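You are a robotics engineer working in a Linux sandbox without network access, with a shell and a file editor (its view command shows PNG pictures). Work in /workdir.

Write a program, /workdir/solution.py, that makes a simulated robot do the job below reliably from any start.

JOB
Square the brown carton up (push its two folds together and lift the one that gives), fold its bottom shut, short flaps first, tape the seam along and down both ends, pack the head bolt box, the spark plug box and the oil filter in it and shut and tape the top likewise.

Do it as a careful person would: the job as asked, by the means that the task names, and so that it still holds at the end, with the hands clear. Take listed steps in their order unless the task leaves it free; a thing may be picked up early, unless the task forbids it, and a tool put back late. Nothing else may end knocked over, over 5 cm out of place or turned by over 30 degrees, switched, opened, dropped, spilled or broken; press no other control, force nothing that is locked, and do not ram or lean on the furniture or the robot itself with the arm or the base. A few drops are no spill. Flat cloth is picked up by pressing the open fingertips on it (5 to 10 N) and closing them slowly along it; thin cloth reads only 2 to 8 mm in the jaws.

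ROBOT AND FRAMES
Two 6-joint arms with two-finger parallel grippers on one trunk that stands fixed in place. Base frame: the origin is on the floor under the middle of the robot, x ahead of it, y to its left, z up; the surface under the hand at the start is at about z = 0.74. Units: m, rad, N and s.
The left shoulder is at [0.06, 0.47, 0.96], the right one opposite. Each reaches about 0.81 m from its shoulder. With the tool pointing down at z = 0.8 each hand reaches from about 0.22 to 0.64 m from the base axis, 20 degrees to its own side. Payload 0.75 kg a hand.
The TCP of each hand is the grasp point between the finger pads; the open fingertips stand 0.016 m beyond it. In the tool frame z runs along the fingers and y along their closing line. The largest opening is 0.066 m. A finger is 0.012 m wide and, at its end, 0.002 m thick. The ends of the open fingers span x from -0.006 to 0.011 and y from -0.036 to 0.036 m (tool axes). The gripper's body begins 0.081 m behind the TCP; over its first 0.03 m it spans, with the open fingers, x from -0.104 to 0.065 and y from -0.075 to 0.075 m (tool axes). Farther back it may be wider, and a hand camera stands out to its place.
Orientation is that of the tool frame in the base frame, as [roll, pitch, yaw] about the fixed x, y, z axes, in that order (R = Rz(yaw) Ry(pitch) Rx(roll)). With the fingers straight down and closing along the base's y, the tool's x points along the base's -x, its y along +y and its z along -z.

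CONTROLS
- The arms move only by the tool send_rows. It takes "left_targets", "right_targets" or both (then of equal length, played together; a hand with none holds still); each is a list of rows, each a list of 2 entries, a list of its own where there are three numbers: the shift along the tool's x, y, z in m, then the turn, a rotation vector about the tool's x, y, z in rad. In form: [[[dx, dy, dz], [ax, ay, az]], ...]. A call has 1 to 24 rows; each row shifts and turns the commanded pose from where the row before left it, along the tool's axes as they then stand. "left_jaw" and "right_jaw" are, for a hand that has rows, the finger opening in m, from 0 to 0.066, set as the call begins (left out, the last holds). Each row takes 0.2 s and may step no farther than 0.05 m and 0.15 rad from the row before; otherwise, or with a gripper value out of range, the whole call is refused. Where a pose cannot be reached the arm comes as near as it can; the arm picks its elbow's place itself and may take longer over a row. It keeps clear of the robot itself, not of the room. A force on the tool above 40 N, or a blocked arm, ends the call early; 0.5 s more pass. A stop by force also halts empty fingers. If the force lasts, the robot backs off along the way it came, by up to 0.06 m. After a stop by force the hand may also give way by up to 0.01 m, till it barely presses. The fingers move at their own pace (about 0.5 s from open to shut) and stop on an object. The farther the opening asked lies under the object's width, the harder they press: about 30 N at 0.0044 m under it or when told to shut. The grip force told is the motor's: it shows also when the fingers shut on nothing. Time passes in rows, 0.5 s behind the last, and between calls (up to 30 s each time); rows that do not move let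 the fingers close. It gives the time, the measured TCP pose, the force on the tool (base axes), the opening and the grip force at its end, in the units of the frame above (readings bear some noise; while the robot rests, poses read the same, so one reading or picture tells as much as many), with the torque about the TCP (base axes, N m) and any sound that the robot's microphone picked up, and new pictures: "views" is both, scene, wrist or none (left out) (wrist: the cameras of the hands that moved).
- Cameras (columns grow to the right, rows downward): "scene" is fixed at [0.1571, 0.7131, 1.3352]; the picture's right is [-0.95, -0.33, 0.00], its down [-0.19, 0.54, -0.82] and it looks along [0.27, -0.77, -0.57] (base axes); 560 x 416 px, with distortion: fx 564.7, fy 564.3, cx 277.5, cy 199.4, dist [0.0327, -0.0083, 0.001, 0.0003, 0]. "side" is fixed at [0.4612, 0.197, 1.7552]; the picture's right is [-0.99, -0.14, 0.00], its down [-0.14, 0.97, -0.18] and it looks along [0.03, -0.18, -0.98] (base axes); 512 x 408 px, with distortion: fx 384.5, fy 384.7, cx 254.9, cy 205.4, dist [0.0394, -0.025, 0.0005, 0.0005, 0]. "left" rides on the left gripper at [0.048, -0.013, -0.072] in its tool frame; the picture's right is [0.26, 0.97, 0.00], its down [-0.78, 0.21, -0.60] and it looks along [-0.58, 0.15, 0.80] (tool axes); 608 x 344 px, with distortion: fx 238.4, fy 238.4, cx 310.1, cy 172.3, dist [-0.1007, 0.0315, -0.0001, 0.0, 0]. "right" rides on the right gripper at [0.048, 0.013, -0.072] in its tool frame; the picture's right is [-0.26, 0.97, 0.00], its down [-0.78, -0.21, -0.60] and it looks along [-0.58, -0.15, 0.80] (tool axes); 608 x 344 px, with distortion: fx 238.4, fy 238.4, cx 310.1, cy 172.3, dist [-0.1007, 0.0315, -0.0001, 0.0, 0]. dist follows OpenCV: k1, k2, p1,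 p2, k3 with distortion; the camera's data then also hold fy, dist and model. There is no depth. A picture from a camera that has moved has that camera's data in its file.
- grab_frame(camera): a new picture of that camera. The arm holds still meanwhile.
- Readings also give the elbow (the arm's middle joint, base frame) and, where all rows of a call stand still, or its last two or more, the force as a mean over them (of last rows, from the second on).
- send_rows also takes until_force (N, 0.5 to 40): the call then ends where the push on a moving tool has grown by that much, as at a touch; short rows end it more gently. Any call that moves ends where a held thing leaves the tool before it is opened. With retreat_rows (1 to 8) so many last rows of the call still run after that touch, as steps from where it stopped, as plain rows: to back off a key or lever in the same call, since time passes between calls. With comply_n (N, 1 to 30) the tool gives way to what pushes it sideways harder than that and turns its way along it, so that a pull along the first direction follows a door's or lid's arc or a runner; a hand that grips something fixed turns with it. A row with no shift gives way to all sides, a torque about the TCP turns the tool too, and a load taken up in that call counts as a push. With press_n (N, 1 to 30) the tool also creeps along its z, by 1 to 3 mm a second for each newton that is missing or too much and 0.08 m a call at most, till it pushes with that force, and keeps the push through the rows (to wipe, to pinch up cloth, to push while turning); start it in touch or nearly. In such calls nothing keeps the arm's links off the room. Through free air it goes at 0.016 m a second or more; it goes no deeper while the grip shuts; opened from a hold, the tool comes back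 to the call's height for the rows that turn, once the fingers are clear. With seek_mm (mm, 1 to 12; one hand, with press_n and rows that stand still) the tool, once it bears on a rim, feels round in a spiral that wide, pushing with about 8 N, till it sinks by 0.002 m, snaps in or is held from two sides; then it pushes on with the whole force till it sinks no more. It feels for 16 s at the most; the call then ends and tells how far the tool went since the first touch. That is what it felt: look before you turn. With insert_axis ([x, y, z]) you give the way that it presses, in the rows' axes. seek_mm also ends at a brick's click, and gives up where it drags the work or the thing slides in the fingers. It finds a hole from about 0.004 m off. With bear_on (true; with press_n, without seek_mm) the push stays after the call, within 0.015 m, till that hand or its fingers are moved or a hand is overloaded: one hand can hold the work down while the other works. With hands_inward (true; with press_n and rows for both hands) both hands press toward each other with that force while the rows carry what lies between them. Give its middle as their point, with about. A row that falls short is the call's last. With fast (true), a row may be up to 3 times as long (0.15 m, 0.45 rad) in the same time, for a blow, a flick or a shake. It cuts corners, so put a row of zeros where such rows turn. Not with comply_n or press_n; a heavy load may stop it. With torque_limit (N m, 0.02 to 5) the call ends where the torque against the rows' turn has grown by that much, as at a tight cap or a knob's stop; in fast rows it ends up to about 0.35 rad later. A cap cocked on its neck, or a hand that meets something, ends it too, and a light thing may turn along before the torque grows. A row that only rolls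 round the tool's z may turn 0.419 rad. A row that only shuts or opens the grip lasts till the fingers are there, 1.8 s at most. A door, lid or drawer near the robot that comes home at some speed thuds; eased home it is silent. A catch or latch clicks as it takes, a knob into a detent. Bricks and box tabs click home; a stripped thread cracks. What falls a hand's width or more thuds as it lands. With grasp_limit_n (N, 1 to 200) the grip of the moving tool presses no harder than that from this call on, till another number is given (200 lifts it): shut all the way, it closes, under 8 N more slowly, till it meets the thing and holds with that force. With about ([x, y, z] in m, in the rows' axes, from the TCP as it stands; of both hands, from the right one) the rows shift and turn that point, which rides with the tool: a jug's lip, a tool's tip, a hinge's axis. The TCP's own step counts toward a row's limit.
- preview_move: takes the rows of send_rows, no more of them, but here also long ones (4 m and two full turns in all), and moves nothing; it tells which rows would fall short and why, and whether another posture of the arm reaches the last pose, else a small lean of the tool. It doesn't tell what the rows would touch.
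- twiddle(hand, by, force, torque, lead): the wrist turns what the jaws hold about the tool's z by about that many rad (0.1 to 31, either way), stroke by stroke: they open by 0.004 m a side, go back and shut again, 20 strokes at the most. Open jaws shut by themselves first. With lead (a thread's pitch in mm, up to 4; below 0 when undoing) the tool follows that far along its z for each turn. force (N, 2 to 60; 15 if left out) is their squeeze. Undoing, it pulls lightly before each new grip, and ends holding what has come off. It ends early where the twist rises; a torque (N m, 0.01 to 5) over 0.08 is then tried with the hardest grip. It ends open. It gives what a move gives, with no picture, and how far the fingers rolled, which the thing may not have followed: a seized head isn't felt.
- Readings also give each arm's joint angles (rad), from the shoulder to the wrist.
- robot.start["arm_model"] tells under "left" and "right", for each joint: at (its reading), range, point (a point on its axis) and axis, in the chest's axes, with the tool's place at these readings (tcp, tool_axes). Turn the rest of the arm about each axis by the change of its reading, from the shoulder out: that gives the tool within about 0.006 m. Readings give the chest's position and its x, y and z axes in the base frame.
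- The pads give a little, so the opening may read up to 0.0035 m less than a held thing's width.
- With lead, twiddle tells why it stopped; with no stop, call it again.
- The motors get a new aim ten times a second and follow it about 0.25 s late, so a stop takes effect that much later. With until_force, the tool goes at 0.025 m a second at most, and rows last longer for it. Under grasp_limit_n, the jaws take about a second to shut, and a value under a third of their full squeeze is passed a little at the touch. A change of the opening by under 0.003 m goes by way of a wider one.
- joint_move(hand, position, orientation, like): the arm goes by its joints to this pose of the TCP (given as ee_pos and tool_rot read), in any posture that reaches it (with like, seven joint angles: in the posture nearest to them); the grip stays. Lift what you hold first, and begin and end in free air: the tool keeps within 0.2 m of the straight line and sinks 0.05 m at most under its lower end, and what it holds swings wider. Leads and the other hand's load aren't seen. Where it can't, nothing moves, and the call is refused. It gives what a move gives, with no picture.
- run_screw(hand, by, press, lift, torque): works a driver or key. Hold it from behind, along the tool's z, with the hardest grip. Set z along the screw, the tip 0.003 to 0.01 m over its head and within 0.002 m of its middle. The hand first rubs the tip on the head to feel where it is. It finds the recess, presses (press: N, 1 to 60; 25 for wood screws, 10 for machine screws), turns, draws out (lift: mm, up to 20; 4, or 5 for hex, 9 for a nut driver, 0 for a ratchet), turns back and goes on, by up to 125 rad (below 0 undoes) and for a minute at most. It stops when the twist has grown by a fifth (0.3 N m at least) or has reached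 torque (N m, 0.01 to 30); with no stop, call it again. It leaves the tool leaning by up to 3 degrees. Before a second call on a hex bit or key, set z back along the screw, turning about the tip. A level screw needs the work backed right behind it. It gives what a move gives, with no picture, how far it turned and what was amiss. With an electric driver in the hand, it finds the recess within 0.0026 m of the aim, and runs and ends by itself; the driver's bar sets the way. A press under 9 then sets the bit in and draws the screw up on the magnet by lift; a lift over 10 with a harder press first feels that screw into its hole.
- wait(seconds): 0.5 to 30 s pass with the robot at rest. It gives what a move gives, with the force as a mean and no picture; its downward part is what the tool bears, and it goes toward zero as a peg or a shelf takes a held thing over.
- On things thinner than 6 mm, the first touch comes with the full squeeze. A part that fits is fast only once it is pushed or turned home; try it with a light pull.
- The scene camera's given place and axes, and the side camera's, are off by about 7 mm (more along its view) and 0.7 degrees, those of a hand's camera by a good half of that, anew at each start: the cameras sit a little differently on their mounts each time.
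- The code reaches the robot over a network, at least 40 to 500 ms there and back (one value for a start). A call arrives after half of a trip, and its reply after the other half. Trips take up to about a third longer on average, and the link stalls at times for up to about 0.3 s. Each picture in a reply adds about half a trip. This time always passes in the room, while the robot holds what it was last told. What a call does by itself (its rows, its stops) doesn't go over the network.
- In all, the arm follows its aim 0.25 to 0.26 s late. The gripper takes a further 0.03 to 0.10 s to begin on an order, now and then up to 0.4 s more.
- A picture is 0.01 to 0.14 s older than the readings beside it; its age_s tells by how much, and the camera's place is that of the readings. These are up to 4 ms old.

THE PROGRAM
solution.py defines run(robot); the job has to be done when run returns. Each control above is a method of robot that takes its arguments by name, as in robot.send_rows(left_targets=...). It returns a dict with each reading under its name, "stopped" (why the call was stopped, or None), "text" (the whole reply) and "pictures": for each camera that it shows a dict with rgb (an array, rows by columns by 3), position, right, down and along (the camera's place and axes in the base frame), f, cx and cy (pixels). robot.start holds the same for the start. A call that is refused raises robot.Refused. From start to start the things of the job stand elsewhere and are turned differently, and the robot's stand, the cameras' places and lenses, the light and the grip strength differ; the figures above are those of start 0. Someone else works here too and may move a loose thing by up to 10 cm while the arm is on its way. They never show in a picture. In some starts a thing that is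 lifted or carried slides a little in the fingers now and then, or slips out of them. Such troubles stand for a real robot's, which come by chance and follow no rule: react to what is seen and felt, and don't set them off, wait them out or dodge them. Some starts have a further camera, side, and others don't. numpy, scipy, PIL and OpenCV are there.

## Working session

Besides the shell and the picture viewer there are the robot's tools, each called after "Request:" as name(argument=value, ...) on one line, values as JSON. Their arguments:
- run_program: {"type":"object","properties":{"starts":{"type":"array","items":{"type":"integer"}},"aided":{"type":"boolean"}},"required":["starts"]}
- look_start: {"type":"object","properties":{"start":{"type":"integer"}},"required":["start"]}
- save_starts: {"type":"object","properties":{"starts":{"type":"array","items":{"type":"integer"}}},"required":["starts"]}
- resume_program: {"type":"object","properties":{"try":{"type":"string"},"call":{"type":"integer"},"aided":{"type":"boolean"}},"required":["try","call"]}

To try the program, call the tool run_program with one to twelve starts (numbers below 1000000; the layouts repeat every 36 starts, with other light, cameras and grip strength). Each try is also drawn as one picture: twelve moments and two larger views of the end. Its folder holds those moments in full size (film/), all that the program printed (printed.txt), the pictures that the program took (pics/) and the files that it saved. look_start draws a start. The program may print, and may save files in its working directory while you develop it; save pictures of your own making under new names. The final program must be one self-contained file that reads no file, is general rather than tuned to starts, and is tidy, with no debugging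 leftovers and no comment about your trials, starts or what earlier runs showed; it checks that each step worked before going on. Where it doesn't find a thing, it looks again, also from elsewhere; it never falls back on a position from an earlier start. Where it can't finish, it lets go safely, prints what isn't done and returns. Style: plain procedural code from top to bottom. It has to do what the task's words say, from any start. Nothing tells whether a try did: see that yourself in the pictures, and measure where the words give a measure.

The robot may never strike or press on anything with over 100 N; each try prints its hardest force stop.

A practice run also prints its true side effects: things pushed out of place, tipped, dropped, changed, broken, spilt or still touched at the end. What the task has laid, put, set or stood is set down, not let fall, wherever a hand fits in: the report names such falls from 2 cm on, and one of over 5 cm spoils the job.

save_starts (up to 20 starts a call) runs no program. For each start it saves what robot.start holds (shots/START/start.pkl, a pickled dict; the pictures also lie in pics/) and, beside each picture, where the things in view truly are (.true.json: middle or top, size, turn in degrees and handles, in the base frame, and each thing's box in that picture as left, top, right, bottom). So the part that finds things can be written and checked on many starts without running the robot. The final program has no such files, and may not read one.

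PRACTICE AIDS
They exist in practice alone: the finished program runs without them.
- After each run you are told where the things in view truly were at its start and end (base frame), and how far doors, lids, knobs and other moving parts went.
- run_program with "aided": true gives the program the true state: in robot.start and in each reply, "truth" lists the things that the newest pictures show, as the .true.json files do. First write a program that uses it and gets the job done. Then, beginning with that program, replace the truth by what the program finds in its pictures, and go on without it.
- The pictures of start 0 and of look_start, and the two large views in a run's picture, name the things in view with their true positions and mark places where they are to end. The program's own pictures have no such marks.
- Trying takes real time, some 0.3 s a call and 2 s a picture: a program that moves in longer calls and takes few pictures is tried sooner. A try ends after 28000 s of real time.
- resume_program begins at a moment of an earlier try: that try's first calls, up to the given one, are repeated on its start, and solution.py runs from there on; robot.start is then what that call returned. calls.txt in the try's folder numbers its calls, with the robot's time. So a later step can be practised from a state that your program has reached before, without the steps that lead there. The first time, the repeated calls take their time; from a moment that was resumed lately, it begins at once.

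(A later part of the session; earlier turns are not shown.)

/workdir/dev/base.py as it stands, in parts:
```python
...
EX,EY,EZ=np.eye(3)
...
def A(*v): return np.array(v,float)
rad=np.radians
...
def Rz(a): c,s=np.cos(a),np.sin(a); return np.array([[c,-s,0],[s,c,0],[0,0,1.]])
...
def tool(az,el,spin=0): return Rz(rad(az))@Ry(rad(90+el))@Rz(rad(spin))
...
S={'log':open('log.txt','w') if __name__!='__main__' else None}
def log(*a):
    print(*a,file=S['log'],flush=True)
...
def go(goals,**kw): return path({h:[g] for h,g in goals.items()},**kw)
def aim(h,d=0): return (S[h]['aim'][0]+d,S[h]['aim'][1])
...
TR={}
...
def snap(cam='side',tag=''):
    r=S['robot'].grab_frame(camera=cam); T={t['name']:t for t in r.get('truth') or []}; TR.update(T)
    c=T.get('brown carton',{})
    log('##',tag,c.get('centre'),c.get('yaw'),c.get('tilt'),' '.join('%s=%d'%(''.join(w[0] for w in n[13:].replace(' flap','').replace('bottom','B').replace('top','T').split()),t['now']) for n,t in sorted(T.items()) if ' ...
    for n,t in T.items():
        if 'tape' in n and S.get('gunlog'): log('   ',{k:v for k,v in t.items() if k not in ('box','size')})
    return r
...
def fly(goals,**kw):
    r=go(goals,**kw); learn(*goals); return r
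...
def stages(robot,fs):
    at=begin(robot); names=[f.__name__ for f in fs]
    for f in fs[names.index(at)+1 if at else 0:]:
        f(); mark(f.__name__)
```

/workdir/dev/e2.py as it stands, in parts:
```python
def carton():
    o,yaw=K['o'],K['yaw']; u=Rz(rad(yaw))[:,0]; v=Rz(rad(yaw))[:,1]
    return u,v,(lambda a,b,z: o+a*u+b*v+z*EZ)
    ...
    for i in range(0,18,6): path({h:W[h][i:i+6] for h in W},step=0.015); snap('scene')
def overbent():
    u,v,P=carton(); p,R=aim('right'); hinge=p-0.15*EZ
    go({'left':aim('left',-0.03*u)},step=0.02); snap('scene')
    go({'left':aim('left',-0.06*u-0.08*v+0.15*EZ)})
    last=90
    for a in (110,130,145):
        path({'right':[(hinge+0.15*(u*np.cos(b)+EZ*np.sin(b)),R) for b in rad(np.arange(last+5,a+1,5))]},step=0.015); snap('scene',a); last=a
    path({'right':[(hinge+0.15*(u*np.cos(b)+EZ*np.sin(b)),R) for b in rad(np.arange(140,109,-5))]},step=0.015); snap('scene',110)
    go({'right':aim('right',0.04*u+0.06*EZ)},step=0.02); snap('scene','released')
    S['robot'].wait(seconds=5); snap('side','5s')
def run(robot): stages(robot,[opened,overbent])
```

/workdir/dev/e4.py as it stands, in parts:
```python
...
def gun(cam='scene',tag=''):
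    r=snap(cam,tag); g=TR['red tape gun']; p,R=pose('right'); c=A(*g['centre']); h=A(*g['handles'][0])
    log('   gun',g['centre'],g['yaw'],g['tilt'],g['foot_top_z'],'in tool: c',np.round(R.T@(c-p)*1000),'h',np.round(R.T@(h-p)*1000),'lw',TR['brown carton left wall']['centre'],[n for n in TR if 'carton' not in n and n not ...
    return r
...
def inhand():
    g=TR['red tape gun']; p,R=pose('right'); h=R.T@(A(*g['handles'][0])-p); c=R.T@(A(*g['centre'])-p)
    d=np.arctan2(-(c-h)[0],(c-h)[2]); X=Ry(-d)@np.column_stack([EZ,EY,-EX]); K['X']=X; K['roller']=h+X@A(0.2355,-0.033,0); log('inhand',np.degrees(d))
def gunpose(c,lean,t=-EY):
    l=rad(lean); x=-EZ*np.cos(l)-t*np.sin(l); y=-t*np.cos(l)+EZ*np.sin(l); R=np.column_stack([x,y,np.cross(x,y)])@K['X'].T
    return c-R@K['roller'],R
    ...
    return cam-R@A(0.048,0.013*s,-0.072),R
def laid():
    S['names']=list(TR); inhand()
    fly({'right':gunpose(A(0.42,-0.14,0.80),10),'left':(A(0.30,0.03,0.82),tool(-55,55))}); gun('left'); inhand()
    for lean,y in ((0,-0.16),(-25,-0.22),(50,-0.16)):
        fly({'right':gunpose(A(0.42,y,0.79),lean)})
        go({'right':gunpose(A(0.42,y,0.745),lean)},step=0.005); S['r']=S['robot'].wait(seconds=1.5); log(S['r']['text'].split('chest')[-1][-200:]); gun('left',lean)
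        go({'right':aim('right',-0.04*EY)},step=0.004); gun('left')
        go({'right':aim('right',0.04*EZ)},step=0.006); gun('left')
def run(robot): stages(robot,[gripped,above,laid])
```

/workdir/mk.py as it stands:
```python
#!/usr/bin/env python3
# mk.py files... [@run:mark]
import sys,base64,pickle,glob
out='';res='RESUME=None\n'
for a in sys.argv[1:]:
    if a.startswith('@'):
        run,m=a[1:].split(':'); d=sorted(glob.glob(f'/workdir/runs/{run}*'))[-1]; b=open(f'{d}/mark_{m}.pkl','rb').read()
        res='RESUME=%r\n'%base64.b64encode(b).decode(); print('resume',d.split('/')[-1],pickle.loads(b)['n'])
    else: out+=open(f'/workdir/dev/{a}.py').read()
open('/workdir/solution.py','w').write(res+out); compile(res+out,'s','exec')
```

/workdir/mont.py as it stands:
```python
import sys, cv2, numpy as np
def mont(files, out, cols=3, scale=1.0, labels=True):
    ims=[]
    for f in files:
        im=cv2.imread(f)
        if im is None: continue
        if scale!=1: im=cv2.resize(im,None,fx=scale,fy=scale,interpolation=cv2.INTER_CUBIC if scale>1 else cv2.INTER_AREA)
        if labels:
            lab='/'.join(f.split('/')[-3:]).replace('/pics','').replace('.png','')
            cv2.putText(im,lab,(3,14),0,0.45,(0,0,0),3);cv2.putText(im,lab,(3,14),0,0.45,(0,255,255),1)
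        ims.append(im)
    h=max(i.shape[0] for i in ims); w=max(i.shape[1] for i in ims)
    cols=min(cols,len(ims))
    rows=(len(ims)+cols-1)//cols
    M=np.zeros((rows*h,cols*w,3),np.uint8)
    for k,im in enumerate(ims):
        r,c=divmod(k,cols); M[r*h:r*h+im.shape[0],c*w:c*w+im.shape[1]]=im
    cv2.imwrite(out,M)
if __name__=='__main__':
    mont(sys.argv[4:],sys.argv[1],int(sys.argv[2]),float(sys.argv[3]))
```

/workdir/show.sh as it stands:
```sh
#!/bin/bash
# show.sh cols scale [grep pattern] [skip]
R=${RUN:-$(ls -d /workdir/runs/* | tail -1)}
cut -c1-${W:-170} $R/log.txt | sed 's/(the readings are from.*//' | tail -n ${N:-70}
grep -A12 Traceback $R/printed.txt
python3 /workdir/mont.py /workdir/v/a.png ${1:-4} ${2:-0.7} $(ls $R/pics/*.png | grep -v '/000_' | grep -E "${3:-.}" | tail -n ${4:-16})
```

Request:
resume_program(try="014_start24", call=16, aided=true)

```text
start 24: the program crashed; ended at 22 s after 2 calls; force stops 0; side effects: tape gun is still touched; picture: runs/017_start24/film.png
truly, at the start (base frame, m): brown carton middle [0.418, -0.036, 0.742], turned -90.0 degrees; head bolt box middle [0.532, 0.33, 0.763], turned -78.0 degrees; brown carton inside top [0.373, -0.036, 0.818], turned -90.0 degrees; spark plug box middle [0.454, 0.313, 0.761], turned -78.0 degrees; oil filter middle [0.376, 0.297, 0.775], turned -78.0 degrees; order board middle [0.449, 0.312, 0.749], turned -78.0 degrees; brown carton left bottom flap middle [0.333, -0.001, 0.748], turned to 0.0 degrees (shut 90.0, open 0.0); brown carton front bottom flap middle [0.329, -0.036, 0.742], turned to 0.0 degrees (shut 90.0, open 0.0); brown carton left wall middle [0.418, -0.001, 0.748], turned to 2.0 degrees (shut 90.0, open 0.0); brown carton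 back bottom flap middle [0.329, -0.186, 0.751], turned to 0.0 degrees (shut 90.0, open 0.0); brown carton back wall middle [0.418, -0.186, 0.751], turned to 178.0 degrees (shut 90.0, open 0.0); brown carton left top flap middle [0.503, -0.001, 0.748], turned to 0.0 degrees (shut 90.0, open 0.0); brown carton front top flap middle [0.507, -0.036, 0.742], turned to 0.0 degrees (shut 90.0, open 0.0); brown carton back top flap middle [0.507, -0.186, 0.751], turned to 0.0 degrees (shut 90.0, open 0.0); red tape gun middle [0.448, -0.42, 0.769], turned 0.0 degrees
truly, at the end (base frame, m): brown carton middle [0.418, -0.036, 0.742], turned -90.0 degrees; head bolt box middle [0.532, 0.33, 0.763], turned -78.0 degrees; brown carton inside top [0.373, -0.036, 0.818], turned -90.0 degrees; spark plug box middle [0.454, 0.313, 0.761], turned -78.0 degrees; oil filter middle [0.376, 0.297, 0.775], turned -78.0 degrees; brown carton left bottom flap middle [0.333, -0.001, 0.748], turned to 0.0 degrees (shut 90.0, open 0.0); brown carton front bottom flap middle [0.329, -0.036, 0.742], turned to 0.0 degrees (shut 90.0, open 0.0); red tape gun middle [0.425, -0.117, 0.948], turned 94.0 degrees; brown carton left wall middle [0.418, -0.001, 0.748], turned to 2.0 degrees (shut 90.0, open 0.0); brown carton left top flap middle [0.503, -0.001, 0.748], turned to 0.0 degrees (shut 90.0, open 0.0); brown carton back bottom flap middle [0.329, -0.186, 0.751], turned to 0.0 degrees (shut 90.0, open 0.0); brown carton front top flap middle [0.507, -0.036, 0.742], turned to 0.0 degrees (shut 90.0, open 0.0); brown carton back wall middle [0.418, -0.186, 0.751], turned to 178.0 degrees (shut 90.0, open 0.0); brown carton back top flap middle [0.507, -0.186, 0.751], turned to 0.0 degrees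 (shut 90.0, open 0.0); order board middle [0.449, 0.312, 0.749], turned -78.0 degrees; leaflet middle [0.768, -0.101, 0.873], turned -90.0 degrees
truly, parts that move: brown carton left bottom flap turns from 90 (shut) to 0 (open) degrees: 0 at the start, 0 to 0 on the way, 0 at the end; brown carton front bottom flap turns from 90 (shut) to 0 (open) degrees: 0 at the start, 0 to 0 on the way, 0 at the end; brown carton left wall turns from 90 (shut) to 0 (open) degrees: 2 at the start, 2 to 2 on the way, 2 at the end; brown carton back bottom flap turns from 90 (shut) to 0 (open) degrees: 0 at the start, 0 to 0 on the way, 0 at the end; brown carton back wall turns from 90 (shut) to 0 (open) degrees: 178 at the start, 178 to 178 on the way, 178 at the end; brown carton left top flap turns from 90 (shut) to 0 (open) degrees: 0 at the start, 0 to 0 on the way, 0 at the end; brown carton front top flap turns from 90 (shut) to 0 (open) degrees: 0 at the start, 0 to 0 on the way, 0 at the end; brown carton back top flap turns from 90 (shut) to 0 (open) degrees: 0 at the start, 0 to 0 on the way, 0 at the end
Traceback (most recent call last):
  File "solution.py", line 203, in run
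    def run(robot): stages(robot,[gripped,above,laid])
                    ~~~~~~^^^^^^^^^^^^^^^^^^^^^^^^^^^^
  File "solution.py", line 163, in stages
    f(); mark(f.__name__)
    ~^^
  File "solution.py", line 199, in laid
    fly({'right':gunpose(A(0.42,y,0.79),lean)})
    ~~~^^^^^^^^^^^^^^^^^^^^^^^^^^^^^^^^^^^^^^^^
  File "solution.py", line 126, in fly
    r=go(goals,**kw); learn(*goals); return r
  File "solution.py", line 104, in go
    def go(goals,**kw): return path({h:[g] for h,g in goals.items()},**kw)
                               ~~~~^^^^^^^^^^^^^^^^^^^^^^^^^^^^^^^^^^^^^^^
  File "solution.py", line 81, in path
    if q is None: log('UNREACHABLE',h,np.round(P[h][i][0],3)); raise RuntimeError('reach')
                                                               ^^^^^^^^^^^^^^^^^^^^^^^^^^^
RuntimeError: reach
```

```bash
cd /workdir; W=220 ./show.sh 3 0.9 left 9| grep -v '^##'
```

```text
inhand 23.661709502944603
 r t 21.6 at [ 0.432 -0.15   1.05 ] err [ 4 -1 -6] rot [-0.4  0.3 -0.5] F [-17 -11 -12] gap 0.0216
 l t 21.6 at [0.299 0.03  0.82 ] err [-1  0  0] rot [-0.2  0.4 -0.1] F [ 4 -8 -6] gap 0.0659
   gun [0.425, -0.117, 0.948] 94.0 91 [0.786, 1.11] in tool: c [-37.  16. 100.] h [-0. -1. 14.] lw [0.418, -0.001, 0.748] ['leaflet']
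inhand 23.184981277276513
UNREACHABLE right [ 0.427 -0.138  1.047]
Traceback (most recent call last):
  File "solution.py", line 203, in run
    def run(robot): stages(robot,[gripped,above,laid])
                    ~~~~~~^^^^^^^^^^^^^^^^^^^^^^^^^^^^
  File "solution.py", line 163, in stages
    f(); mark(f.__name__)
    ~^^
  File "solution.py", line 199, in laid
    fly({'right':gunpose(A(0.42,y,0.79),lean)})
```

View /workdir/v/a.png

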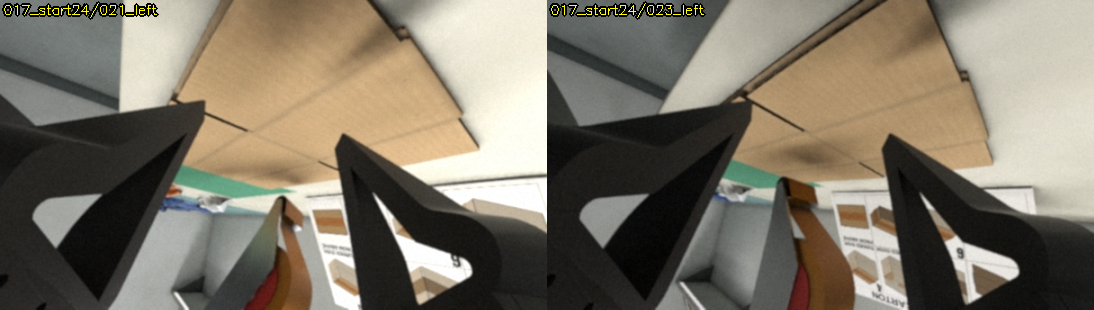

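```bash
cd /workdir; python3 - <<'E'
s=open('dev/e4.py').read()
i=s.index('def laid')
s=s[:i]+'''def laid():
    S['names']=list(TR); inhand(); t=Rz(rad(150))[:,0]
    fly({'right':gunpose(A(0.42,-0.24,0.82),10,-EX),'left':(A(0.40,-0.03,0.82),tool(-80,55))})
    fly({'right':gunpose(A(0.42,-0.24,0.80),0,t)}); gun('left'); inhand()
    for lean,y in ((0,-0.24),(-30,-0.24),(30,-0.24)):
        fly({'right':gunpose(A(0.44,y,0.79),lean,t)})
        go({'right':gunpose(A(0.44,y,0.745),lean,t)},step=0.005); S['r']=S['robot'].wait(seconds=1.5); gun('left',lean)
        go({'right':aim('right',0.04*t)},step=0.004); gun('left')
        go({'right':aim('right',0.04*EZ)},step=0.006); gun('left')
def run(robot): stages(robot,[gripped,above,laid])
'''
open('dev/e4.py','w').write(s)
E
python3 mk.py base e4 @014:above
```

```text
resume 014_start24 16
```

Request:
resume_program(try="014_start24", call=16, aided=true)

```text
start 24: the program ran to its end; ended at 58 s after 27 calls; force stops 0; side effects: tape gun is still touched; picture: runs/018_start24/film.png
truly, at the start (base frame, m): brown carton middle [0.418, -0.036, 0.742], turned -90.0 degrees; head bolt box middle [0.532, 0.33, 0.763], turned -78.0 degrees; brown carton inside top [0.373, -0.036, 0.818], turned -90.0 degrees; spark plug box middle [0.454, 0.313, 0.761], turned -78.0 degrees; oil filter middle [0.376, 0.297, 0.775], turned -78.0 degrees; order board middle [0.449, 0.312, 0.749], turned -78.0 degrees; brown carton left bottom flap middle [0.333, -0.001, 0.748], turned to 0.0 degrees (shut 90.0, open 0.0); brown carton front bottom flap middle [0.329, -0.036, 0.742], turned to 0.0 degrees (shut 90.0, open 0.0); brown carton left wall middle [0.418, -0.001, 0.748], turned to 2.0 degrees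 (shut 90.0, open 0.0); brown carton back bottom flap middle [0.329, -0.186, 0.751], turned to 0.0 degrees (shut 90.0, open 0.0); brown carton back wall middle [0.418, -0.186, 0.751], turned to 178.0 degrees (shut 90.0, open 0.0); brown carton left top flap middle [0.503, -0.001, 0.748], turned to 0.0 degrees (shut 90.0, open 0.0); brown carton front top flap middle [0.507, -0.036, 0.742], turned to 0.0 degrees (shut 90.0, open 0.0); brown carton back top flap middle [0.507, -0.186, 0.751], turned to 0.0 degrees (shut 90.0, open 0.0); red tape gun middle [0.448, -0.42, 0.769], turned 0.0 degrees
truly, at the end (base frame, m): brown carton middle [0.418, -0.036, 0.742], turned -90.0 degrees; head bolt box middle [0.532, 0.33, 0.763], turned -78.0 degrees; brown carton inside top [0.373, -0.036, 0.818], turned -90.0 degrees; spark plug box middle [0.454, 0.313, 0.761], turned -78.0 degrees; oil filter middle [0.376, 0.297, 0.775], turned -78.0 degrees; brown carton left wall middle [0.418, -0.001, 0.748], turned to 2.0 degrees (shut 90.0, open 0.0); brown carton front bottom flap middle [0.329, -0.036, 0.742], turned to -0.0 degrees (shut 90.0, open 0.0); brown carton left bottom flap middle [0.333, -0.001, 0.748], turned to 0.0 degrees (shut 90.0, open 0.0); brown carton left top flap middle [0.503, -0.001, 0.748], turned to 0.0 degrees (shut 90.0, open 0.0); brown carton front top flap middle [0.507, -0.036, 0.742], turned to -0.0 degrees (shut 90.0, open 0.0); red tape gun middle [0.407, -0.232, 0.967], turned -34.0 degrees; brown carton back wall middle [0.418, -0.186, 0.751], turned to 178.0 degrees (shut 90.0, open 0.0); brown carton back bottom flap middle [0.329, -0.186, 0.751], turned to 0.0 degrees (shut 90.0, open 0.0); brown carton back top flap middle [0.507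, -0.186, 0.751], turned to 0.0 degrees (shut 90.0, open 0.0); order board middle [0.449, 0.312, 0.749], turned -78.0 degrees; leaflet middle [0.768, -0.101, 0.873], turned -90.0 degrees
truly, parts that move: brown carton left bottom flap turns from 90 (shut) to 0 (open) degrees: 0 at the start, 0 to 0 on the way, 0 at the end; brown carton front bottom flap turns from 90 (shut) to 0 (open) degrees: 0 at the start, 0 to 0 on the way, -0 at the end; brown carton left wall turns from 90 (shut) to 0 (open) degrees: 2 at the start, 2 to 2 on the way, 2 at the end; brown carton back bottom flap turns from 90 (shut) to 0 (open) degrees: 0 at the start, 0 to 0 on the way, 0 at the end; brown carton back wall turns from 90 (shut) to 0 (open) degrees: 178 at the start, 178 to 178 on the way, 178 at the end; brown carton left top flap turns from 90 (shut) to 0 (open) degrees: 0 at the start, 0 to 0 on the way, 0 at the end; brown carton front top flap turns from 90 (shut) to 0 (open) degrees: 0 at the start, 0 to 0 on the way, -0 at the end; brown carton back top flap turns from 90 (shut) to 0 (open) degrees: 0 at the start, 0 to 0 on the way, 0 at the end
```

```bash
cd /workdir; W=220 ./show.sh 3 0.9 left 9| grep -v '^##'
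```

```text
inhand 23.661709502944603
 r t 23.2 at [ 0.411 -0.25   1.073] err [ 1 -2 -2] rot [0.  0.2 0.1] F [10  5 -1] gap 0.0216
 l t 23.2 at [ 0.397 -0.035  0.82 ] err [-3 -5  0] rot [-1.8  0.3 -1.1] F [-10  10   3] gap 0.0659
 r t 25.1 at [ 0.445 -0.264  1.055] err [-1  0  1] rot [ 0.1 -0.5 -0.2] F [-10  -4  -8] gap 0.0216
   gun [0.466, -0.264, 0.944] 117.0 90 [0.79, 1.099] in tool: c [-36.  17. 106.] h [ 1.  2. 19.] lw [0.418, -0.001, 0.748] ['leaflet']
inhand 23.393879255952623
 r t 26.2 at [ 0.462 -0.264  1.044] err [ 0 -1  1] rot [ 0.3  0.2 -0.1] F [-10  -4  -8] gap 0.0216
 r t 28.6 at [ 0.466 -0.261  1.011] err [ 4  2 14] rot [ 1.7 -1.5 -1. ] F [ 7  0 19] gap 0.0219
   gun [0.485, -0.26, 0.901] 137.0 90 [0.746, 1.057] in tool: c [-39.  15. 104.] h [ 1.  1. 19.] lw [0.418, -0.001, 0.753] ['leaflet']
 r t 33.9 at [ 0.43  -0.24   1.013] err [ 2  3 15] rot [ 1.1 -2.2 -0.4] F [10  2  8] gap 0.0216
   gun [0.45, -0.242, 0.903] 139.0 90 [0.748, 1.058] in tool: c [-39.  16. 104.] h [ 1.  2. 18.] lw [0.418, -0.001, 0.753] ['leaflet']
 r t 36.1 at [ 0.426 -0.241  1.038] err [-1  2  0] rot [-0.  -0.2  0.6] F [ -2   0 -12] gap 0.0216
   gun [0.443, -0.244, 0.927] -172.0 88 [0.771, 1.084] in tool: c [-39.  15. 104.] h [ 1.  2. 19.] lw [0.418, -0.001, 0.748] ['leaflet']
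 r t 38.0 at [ 0.568 -0.325  0.983] err [  0  -1 -11] rot [-0.5  0.5  0.3] F [-19  -2  -8] gap 0.0216
 r t 40.4 at [ 0.572 -0.326  0.955] err [ 4 -2  7] rot [ 0.6  0.1 -1.4] F [13 -3 10] gap 0.0219
   gun [0.54, -0.297, 0.855] 152.0 88 [0.691, 1.019] in tool: c [-36.  14. 101.] h [ 4.  0. 17.] lw [0.418, -0.001, 0.753] ['leaflet']
 r t 45.5 at [ 0.537 -0.301  0.957] err [4 3 9] rot [ 0.5 -0.6 -0.5] F [18  1  0] gap 0.0219
   gun [0.505, -0.273, 0.857] 153.0 88 [0.693, 1.02] in tool: c [-37.  14. 102.] h [ 4.  0. 17.] lw [0.418, -0.001, 0.753] ['leaflet']
 r t 47.7 at [ 0.536 -0.3    0.992] err [2 4 3] rot [ 0.2 -0.3  0.1] F [  0   0 -10] gap 0.0216
   gun [0.505, -0.274, 0.89] 154.0 88 [0.726, 1.055] in tool: c [-36.  16. 102.] h [ 4.  1. 17.] lw [0.418, -0.001, 0.748] ['leaflet']
TEXT ['right hand out of reach, approached as far as the arm can: row 10 (row 10: joint 6 at its end (1 is at the shoulder); short by 0.017 m and 0.07 rad)']
 r t 50.6 at [ 0.363 -0.202  1.032] err [14 -5  7] rot [ 4.2  4.2 -1.1] F [ 9  8 -2] gap 0.0216
TEXT ['right hand out of reach, approached as far as the arm can: row 2 (row 2: joint 6 at its end (1 is at the shoulder); short by 0.007 m and 0.017 rad)']
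 r t 51.6 at [ 0.361 -0.204  1.024] err [12 -6 45] rot [ 3.5  4.  -0.4] F [ 5  6 -1] gap 0.0216
   gun [0.418, -0.233, 0.928] -34.0 89 [0.762, 1.094] in tool: c [-43.  18. 105.] h [-2.  3. 21.] lw [0.418, -0.001, 0.748] ['leaflet']
TEXT ['right hand out of reach, approached as far as the arm can: row 3 (row 3: joint 6 at its end (1 is at the shoulder); short by 0.006 m and 0.017 rad)']
 r t 55.2 at [ 0.354 -0.202  1.022] err [ 27 -18  -2] rot [-0.3  0.5  0.6] F [ 8  7 -4] gap 0.0216
   gun [0.411, -0.23, 0.926] -34.0 89 [0.759, 1.092] in tool: c [-42.  18. 105.] h [-2.  3. 21.] lw [0.418, -0.001, 0.748] ['leaflet']
 r t 57.5 at [ 0.35  -0.204  1.063] err [-4 -2  2] rot [0.1 0.4 0.3] F [  1   0 -12] gap 0.0216
   gun [0.407, -0.232, 0.967] -34.0 89 [0.801, 1.133] in tool: c [-42.  18. 106.] h [-2.  4. 21.] lw [0.418, -0.001, 0.748] ['leaflet']
MARK laid 43
```

View /workdir/v/a.png

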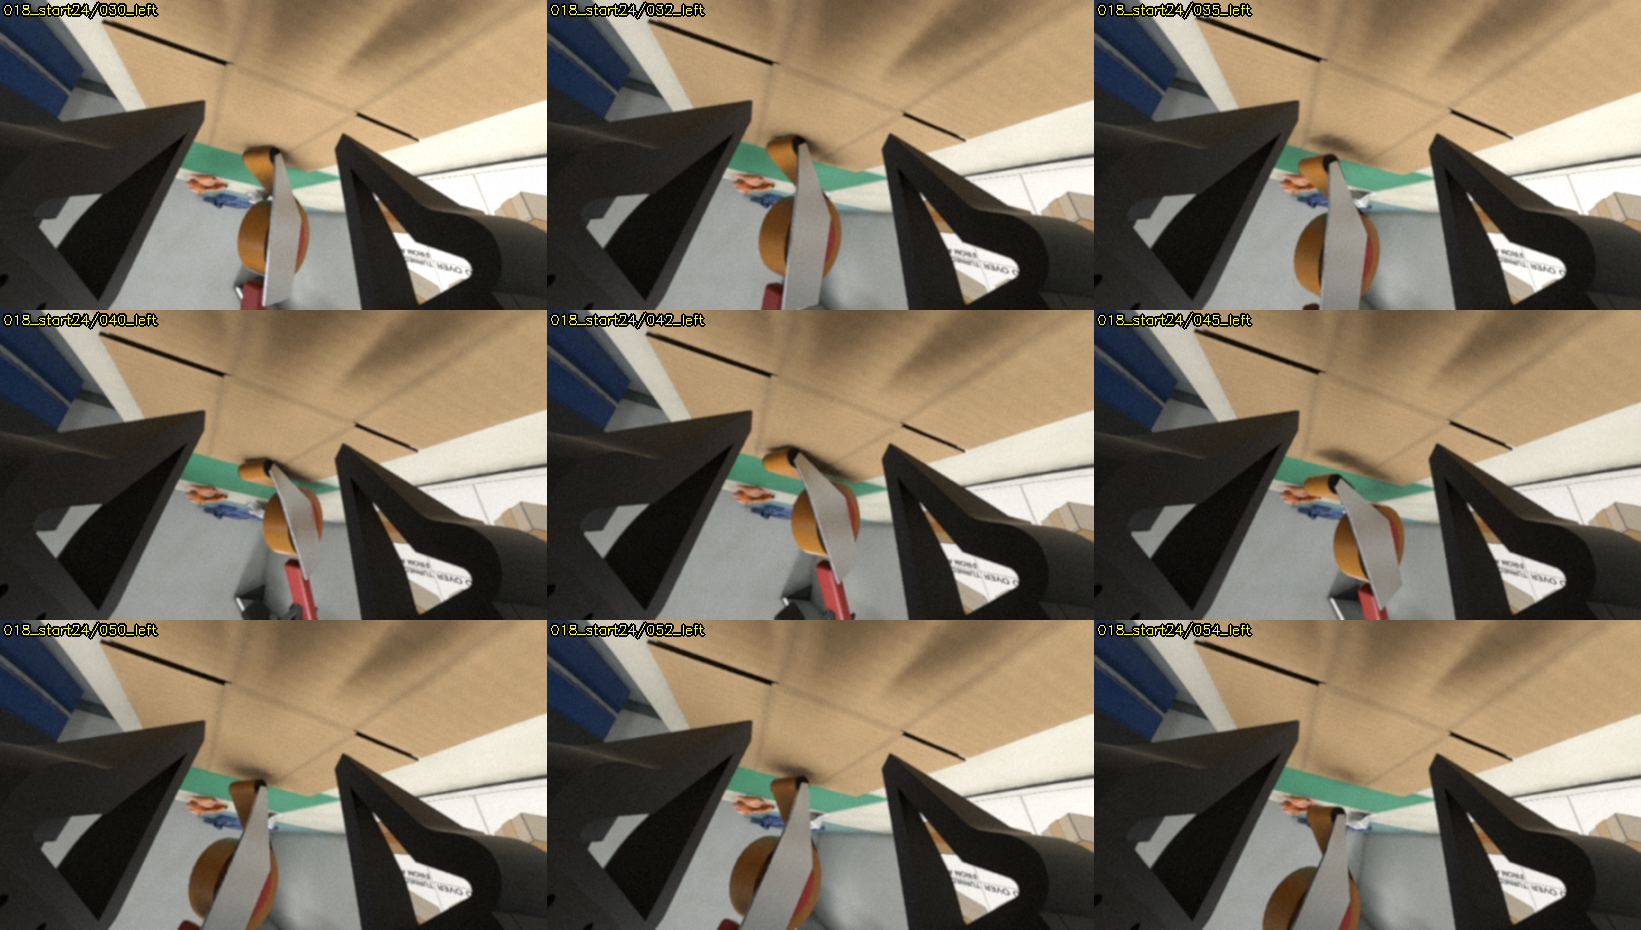

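```bash
cd /workdir; python3 - <<'E'
s=open('dev/e4.py').read()
i=s.index('def laid')
s=s[:i]+'''def laid():
    S['names']=list(TR); inhand(); t=-EX
    fly({'right':gunpose(A(0.48,-0.2,0.80),15,t),'left':(A(0.36,0.17,0.88),tool(-75,55))}); gun('left'); inhand()
    for y,x0,x1,z in ((-0.2,0.53,0.33,0.748),(-0.02,0.50,0.33,0.745),(-0.03,0.35,0.48,0.745),(-0.36,0.50,0.40,0.738)):
        fly({'right':gunpose(A(x0,y,0.79),15,t)})
        go({'right':gunpose(A(x0,y,z),15,t)},step=0.005); gun('left')
        go({'right':gunpose(A(x1,y,z),15,t)},step=0.01); gun('left')
        go({'right':aim('right',0.05*EZ)},step=0.01); gun('side')
def run(robot): stages(robot,[gripped,above,laid])
'''
open('dev/e4.py','w').write(s)
E
python3 mk.py base e4 @014:above
```

```text
resume 014_start24 16
```

Request:
resume_program(try="014_start24", call=16, aided=true)

```text
start 24: the program ran to its end; ended at 64 s after 30 calls; force stops 0; side effects: tape gun is still touched; picture: runs/019_start24/film.png
truly, at the start (base frame, m): brown carton middle [0.418, -0.036, 0.742], turned -90.0 degrees; head bolt box middle [0.532, 0.33, 0.763], turned -78.0 degrees; brown carton inside top [0.373, -0.036, 0.818], turned -90.0 degrees; spark plug box middle [0.454, 0.313, 0.761], turned -78.0 degrees; oil filter middle [0.376, 0.297, 0.775], turned -78.0 degrees; order board middle [0.449, 0.312, 0.749], turned -78.0 degrees; brown carton left bottom flap middle [0.333, -0.001, 0.748], turned to 0.0 degrees (shut 90.0, open 0.0); brown carton front bottom flap middle [0.329, -0.036, 0.742], turned to 0.0 degrees (shut 90.0, open 0.0); brown carton left wall middle [0.418, -0.001, 0.748], turned to 2.0 degrees (shut 90.0, open 0.0); brown carton back bottom flap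 middle [0.329, -0.186, 0.751], turned to 0.0 degrees (shut 90.0, open 0.0); brown carton back wall middle [0.418, -0.186, 0.751], turned to 178.0 degrees (shut 90.0, open 0.0); brown carton left top flap middle [0.503, -0.001, 0.748], turned to 0.0 degrees (shut 90.0, open 0.0); brown carton front top flap middle [0.507, -0.036, 0.742], turned to 0.0 degrees (shut 90.0, open 0.0); brown carton back top flap middle [0.507, -0.186, 0.751], turned to 0.0 degrees (shut 90.0, open 0.0); red tape gun middle [0.448, -0.42, 0.769], turned 0.0 degrees
truly, at the end (base frame, m): brown carton middle [0.418, -0.036, 0.742], turned -90.0 degrees; head bolt box middle [0.532, 0.33, 0.763], turned -78.0 degrees; brown carton inside top [0.373, -0.036, 0.818], turned -90.0 degrees; spark plug box middle [0.454, 0.313, 0.761], turned -78.0 degrees; oil filter middle [0.376, 0.297, 0.775], turned -78.0 degrees; red tape gun middle [0.412, -0.358, 0.941], turned -2.0 degrees; brown carton left bottom flap middle [0.333, -0.001, 0.748], turned to 0.3 degrees (shut 90.0, open 0.0); brown carton left wall middle [0.418, -0.001, 0.748], turned to 2.0 degrees (shut 90.0, open 0.0); order board middle [0.449, 0.312, 0.749], turned -78.0 degrees; brown carton front bottom flap middle [0.329, -0.036, 0.742], turned to 0.1 degrees (shut 90.0, open 0.0); brown carton left top flap middle [0.503, -0.001, 0.748], turned to 0.3 degrees (shut 90.0, open 0.0); brown carton front top flap middle [0.507, -0.036, 0.742], turned to 0.0 degrees (shut 90.0, open 0.0); brown carton back bottom flap middle [0.329, -0.186, 0.751], turned to 0.4 degrees (shut 90.0, open 0.0); brown carton back wall middle [0.418, -0.186, 0.751], turned to 178.0 degrees (shut 90.0, open 0.0); brown carton back top flap middle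 [0.507, -0.186, 0.751], turned to 0.4 degrees (shut 90.0, open 0.0)
truly, parts that move: brown carton left bottom flap turns from 90 (shut) to 0 (open) degrees: 0 at the start, 0 to 0.4 on the way, 0.3 at the end; brown carton front bottom flap turns from 90 (shut) to 0 (open) degrees: 0 at the start, 0 to 0.1 on the way, 0.1 at the end; brown carton left wall turns from 90 (shut) to 0 (open) degrees: 2 at the start, 2 to 2 on the way, 2 at the end; brown carton back bottom flap turns from 90 (shut) to 0 (open) degrees: 0 at the start, 0 to 0.4 on the way, 0.4 at the end; brown carton back wall turns from 90 (shut) to 0 (open) degrees: 178 at the start, 178 to 178 on the way, 178 at the end; brown carton left top flap turns from 90 (shut) to 0 (open) degrees: 0 at the start, 0 to 0.4 on the way, 0.3 at the end; brown carton front top flap turns from 90 (shut) to 0 (open) degrees: 0 at the start, 0 to 0 on the way, 0 at the end; brown carton back top flap turns from 90 (shut) to 0 (open) degrees: 0 at the start, 0 to 0.5 on the way, 0.4 at the end
```

```bash
cd /workdir; W=220 ./show.sh 3 0.9 . 12| grep -v '^##'
```

```text
inhand 23.661709502944603
 r t 23.2 at [ 0.448 -0.209  1.052] err [ 1 -2 -2] rot [ 0.1  0.2 -0.1] F [-1  0 -9] gap 0.0216
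 l t 23.2 at [0.362 0.163 0.888] err [ 2 -7  8] rot [-2.2 -1.4 -0.1] F [ 7 -6 -4] gap 0.0659
   gun [0.494, -0.201, 0.949] 2.0 91 [0.785, 1.114] in tool: c [-37.  18. 105.] h [-0.  2. 19.] lw [0.418, -0.001, 0.748] ['leaflet']
inhand 23.048861071928446
 r t 24.5 at [ 0.493 -0.208  1.04 ] err [-1 -1 -2] rot [ 0.1 -0.  -0. ] F [-11  -4 -10] gap 0.0216
 r t 27.0 at [ 0.499 -0.205  1.013] err [ 5  3 12] rot [ 1.2 -1.5 -0.1] F [ 8  3 14] gap 0.0216
   gun [0.547, -0.196, 0.912] 3.0 91 [0.747, 1.077] in tool: c [-37.  17. 104.] h [ 0.  2. 19.] lw [0.418, -0.001, 0.753] ['leaflet']
 r t 31.9 at [ 0.297 -0.205  1.014] err [ 3  2 14] rot [ 1.4 -2.2  0.3] F [7 5 5] gap 0.0216
   gun [0.348, -0.197, 0.913] 5.0 92 [0.747, 1.078] in tool: c [-39.  19. 105.] h [-2.  2. 20.] lw [0.418, -0.001, 0.753] ['leaflet']
 r t 33.7 at [ 0.293 -0.206  1.055] err [-2  1  4] rot [-0.  -0.6  0.5] F [  0   1 -11] gap 0.0216
   gun [0.341, -0.2, 0.952] 1.0 90 [0.788, 1.117] in tool: c [-38.  19. 105.] h [-1.  3. 19.] lw [0.418, -0.001, 0.748] ['leaflet']
 r t 36.2 at [ 0.461 -0.028  1.04 ] err [-3 -1 -2] rot [-0.5 -0.  -0.2] F [-11 -14 -11] gap 0.0216
 r t 38.6 at [ 0.466 -0.023  1.012] err [ 1  5 15] rot [ 1.3 -1.3  0.5] F [11 12  8] gap 0.0216
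   gun [0.515, -0.013, 0.912] 5.0 92 [0.747, 1.078] in tool: c [-37.  19. 104.] h [ 1.  3. 17.] lw [0.418, -0.001, 0.748] ['leaflet']
 r t 42.9 at [ 0.299 -0.02   1.013] err [ 5  7 16] rot [ 1.2 -1.8  0.3] F [ 7 12  4] gap 0.0216
   gun [0.349, -0.013, 0.913] 5.0 91 [0.747, 1.078] in tool: c [-39.  19. 103.] h [-2.  3. 17.] lw [0.418, -0.001, 0.748] ['leaflet']
 r t 44.8 at [ 0.295 -0.022  1.049] err [0 6 2] rot [ 0.1 -0.2 -0.1] F [  0   0 -10] gap 0.0216
   gun [0.342, -0.017, 0.948] 0.0 90 [0.784, 1.112] in tool: c [-39.  19. 103.] h [-2.  3. 17.] lw [0.418, -0.001, 0.748] ['leaflet']
 r t 45.8 at [ 0.317 -0.032  1.049] err [2 5 7] rot [ 0.2 -0.5 -0. ] F [1 2 1] gap 0.0216
 r t 48.3 at [ 0.318 -0.034  1.013] err [ 3  3 16] rot [ 2.4 -1.2 -0.3] F [ 3  7 16] gap 0.0216
   gun [0.366, -0.026, 0.913] 7.0 92 [0.747, 1.078] in tool: c [-39.  18. 103.] h [-2.  3. 17.] lw [0.418, -0.001, 0.748] ['leaflet']
 r t 51.9 at [ 0.444 -0.034  1.012] err [ 0  3 15] rot [ 2.2 -1.1  0.2] F [-9 -8  3] gap 0.0216
   gun [0.493, -0.024, 0.913] 7.0 92 [0.747, 1.078] in tool: c [-37.  19. 103.] h [-0.  2. 17.] lw [0.418, -0.001, 0.748] ['leaflet']
 r t 53.8 at [ 0.445 -0.038  1.043] err [ 1 -1 -4] rot [ 0.3  0.5 -0.2] F [-12 -13 -11] gap 0.0216
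   gun [0.491, -0.031, 0.942] 0.0 90 [0.778, 1.106] in tool: c [-36.  19. 103.] h [ 0.  3. 18.] lw [0.418, -0.001, 0.748] ['leaflet']
 r t 56.7 at [ 0.464 -0.37   1.039] err [-1 -2 -3] rot [ 1.   0.2 -0.3] F [12  1 -2] gap 0.0216
 r t 59.5 at [ 0.469 -0.365  1.003] err [ 5  2 13] rot [ 1.2 -1.8 -0.2] F [ 7  0 15] gap 0.0216
   gun [0.519, -0.355, 0.902] 1.0 91 [0.737, 1.067] in tool: c [-36.  18. 106.] h [ 1.  3. 20.] lw [0.418, -0.001, 0.748] ['leaflet']
 r t 62.4 at [ 0.369 -0.364  1.004] err [ 4  3 14] rot [ 0.6 -2.6  0.6] F [ 9 -1  5] gap 0.0216
   gun [0.42, -0.356, 0.902] 0.0 90 [0.737, 1.067] in tool: c [-38.  18. 106.] h [-0.  1. 21.] lw [0.418, -0.001, 0.748] ['leaflet']
 r t 64.2 at [ 0.365 -0.365  1.044] err [0 2 4] rot [ 0.2 -0.7  0.6] F [  2   2 -11] gap 0.0216
   gun [0.412, -0.358, 0.941] -2.0 90 [0.776, 1.106] in tool: c [-38.  18. 106.] h [ 0.  2. 20.] lw [0.418, -0.001, 0.748] ['leaflet']
MARK laid 46
```

View /workdir/v/a.png

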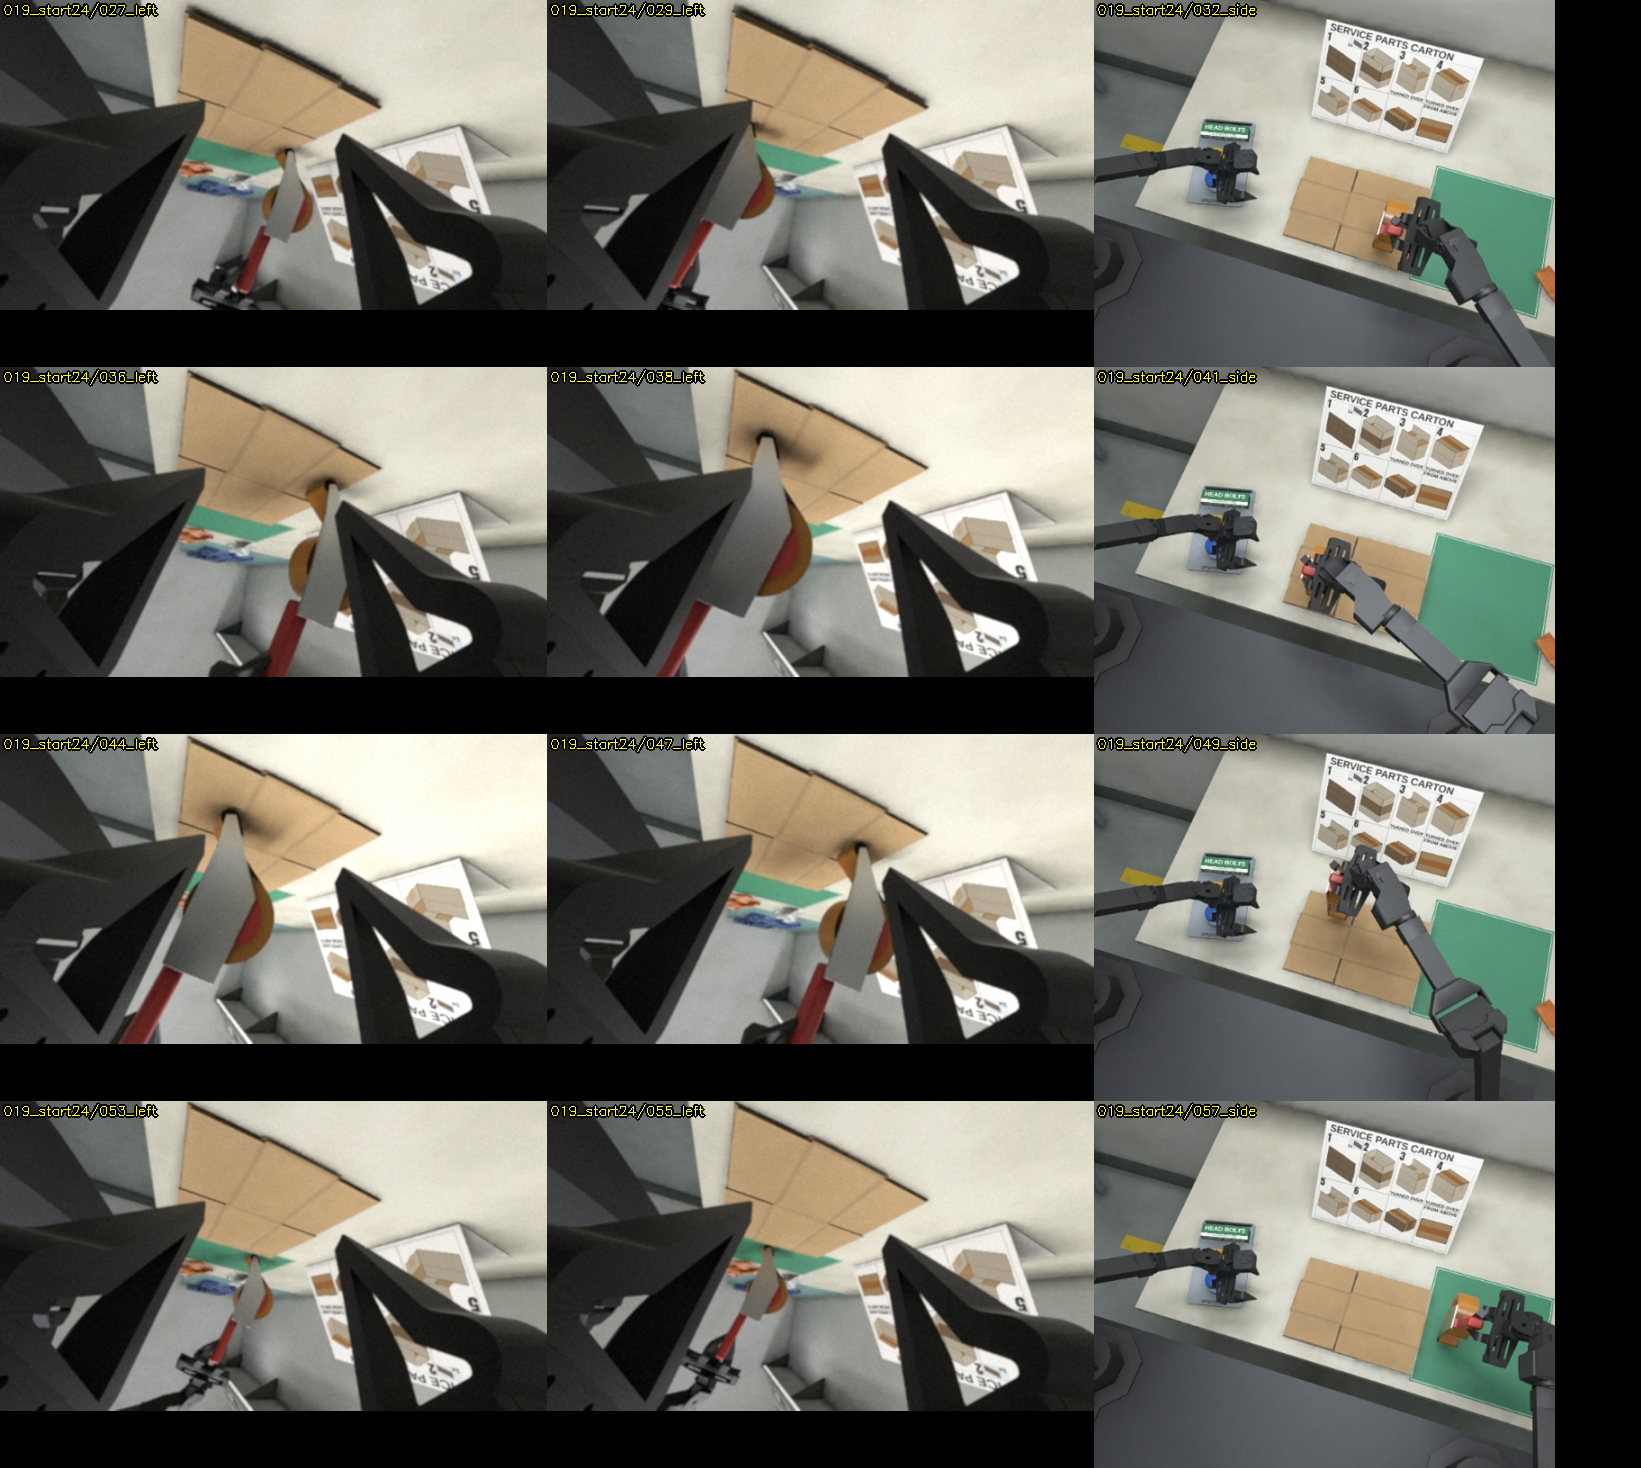

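```bash
cd /workdir
python3 - <<'E'
s=open('dev/e2.py').read()
i=s.index('def overbent')
s=s[:i]+'''def overbent():
    u,v,P=carton(); p,R=aim('right'); log(p,aim('left')[0])
    go({'left':aim('left',-0.03*u)},step=0.02); snap('side')
    go({'left':aim('left',-0.08*u-0.04*v+0.12*EZ)})
    for k in range(1,5):
        go({'right':(p-u*0.02*k-EZ*0.013*k,R)},step=0.005); snap('side',k)
    go({'right':(p+u*0.02-EZ*0.02,R)},step=0.01); snap('side','back')
    go({'right':aim('right',0.06*u+0.06*EZ)},step=0.02); snap('scene','released')
    S['robot'].wait(seconds=5); snap('side','5s')
def run(robot): stages(robot,[opened,overbent])
'''
open('dev/e2.py','w').write(s)
E
python3 mk.py base e2 @011:opened
```

```text
resume 011_start24 19
```

Request:
resume_program(try="011_start24", call=19, aided=true)

```text
start 24: the program ran to its end; ended at 43 s after 17 calls; force stops 0; side effects: none; picture: runs/020_start24/film.png
truly, at the start (base frame, m): brown carton middle [0.418, -0.036, 0.742], turned -90.0 degrees; head bolt box middle [0.532, 0.33, 0.763], turned -78.0 degrees; brown carton inside top [0.373, -0.036, 0.818], turned -90.0 degrees; spark plug box middle [0.454, 0.313, 0.761], turned -78.0 degrees; oil filter middle [0.376, 0.297, 0.775], turned -78.0 degrees; order board middle [0.449, 0.312, 0.749], turned -78.0 degrees; brown carton left bottom flap middle [0.333, -0.001, 0.748], turned to 0.0 degrees (shut 90.0, open 0.0); brown carton front bottom flap middle [0.329, -0.036, 0.742], turned to 0.0 degrees (shut 90.0, open 0.0); brown carton left wall middle [0.418, -0.001, 0.748], turned to 2.0 degrees (shut 90.0, open 0.0); brown carton back bottom flap middle [0.329, -0.186, 0.751], turned to 0.0 degrees (shut 90.0, open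 0.0); brown carton back wall middle [0.418, -0.186, 0.751], turned to 178.0 degrees (shut 90.0, open 0.0); brown carton left top flap middle [0.503, -0.001, 0.748], turned to 0.0 degrees (shut 90.0, open 0.0); brown carton front top flap middle [0.507, -0.036, 0.742], turned to 0.0 degrees (shut 90.0, open 0.0); brown carton back top flap middle [0.507, -0.186, 0.751], turned to 0.0 degrees (shut 90.0, open 0.0); red tape gun middle [0.448, -0.42, 0.769], turned 0.0 degrees
truly, at the end (base frame, m): brown carton middle [0.42, -0.031, 0.742], turned -90.0 degrees; head bolt box middle [0.532, 0.33, 0.763], turned -78.0 degrees; brown carton inside top [0.376, -0.031, 0.818], turned -90.0 degrees; spark plug box middle [0.454, 0.313, 0.761], turned -78.0 degrees; oil filter middle [0.376, 0.297, 0.775], turned -78.0 degrees; brown carton left bottom flap middle [0.335, 0.017, 0.786], turned to 0.0 degrees (shut 90.0, open 0.0); brown carton left wall middle [0.42, 0.017, 0.786], turned to 32.5 degrees (shut 90.0, open 0.0); brown carton left top flap middle [0.505, 0.016, 0.786], turned to 0.0 degrees (shut 90.0, open 0.0); brown carton front bottom flap middle [0.331, -0.031, 0.742], turned to 0.1 degrees (shut 90.0, open 0.0); red tape gun middle [0.448, -0.42, 0.769], turned 0.0 degrees; brown carton right wall middle [0.42, -0.206, 0.782], turned to 32.5 degrees (shut 90.0, open 0.0); brown carton front top flap middle [0.509, -0.031, 0.742], turned to 0.1 degrees (shut 90.0, open 0.0); brown carton back wall middle [0.42, -0.158, 0.826], turned to 147.5 degrees (shut 90.0, open 0.0); brown carton right top flap middle [0.504, -0.206, 0.782], turned to -0.0 degrees (shut 90.0, open 0.0); brown carton right bottom flap middle [0.335, -0.205, 0.782], turned to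 -0.0 degrees (shut 90.0, open 0.0); brown carton back top flap middle [0.509, -0.158, 0.826], turned to -0.0 degrees (shut 90.0, open 0.0)
truly, parts that move: brown carton left bottom flap turns from 90 (shut) to 0 (open) degrees: 0 at the start, 0 to 0 on the way, 0 at the end; brown carton front bottom flap turns from 90 (shut) to 0 (open) degrees: 0 at the start, 0 to 0.1 on the way, 0.1 at the end; brown carton left wall turns from 90 (shut) to 0 (open) degrees: 2 at the start, 2 to 92.3 on the way, 32.5 at the end; brown carton back bottom flap turns from 90 (shut) to 0 (open) degrees: 0 at the start, 0 to 0 on the way, -0 at the end; brown carton back wall turns from 90 (shut) to 0 (open) degrees: 178 at the start, 87.7 to 178 on the way, 147.5 at the end; brown carton left top flap turns from 90 (shut) to 0 (open) degrees: 0 at the start, 0 to 0 on the way, 0 at the end; brown carton front top flap turns from 90 (shut) to 0 (open) degrees: 0 at the start, 0 to 0.1 on the way, 0.1 at the end; brown carton back top flap turns from 90 (shut) to 0 (open) degrees: 0 at the start, 0 to 0 on the way, -0 at the end
```

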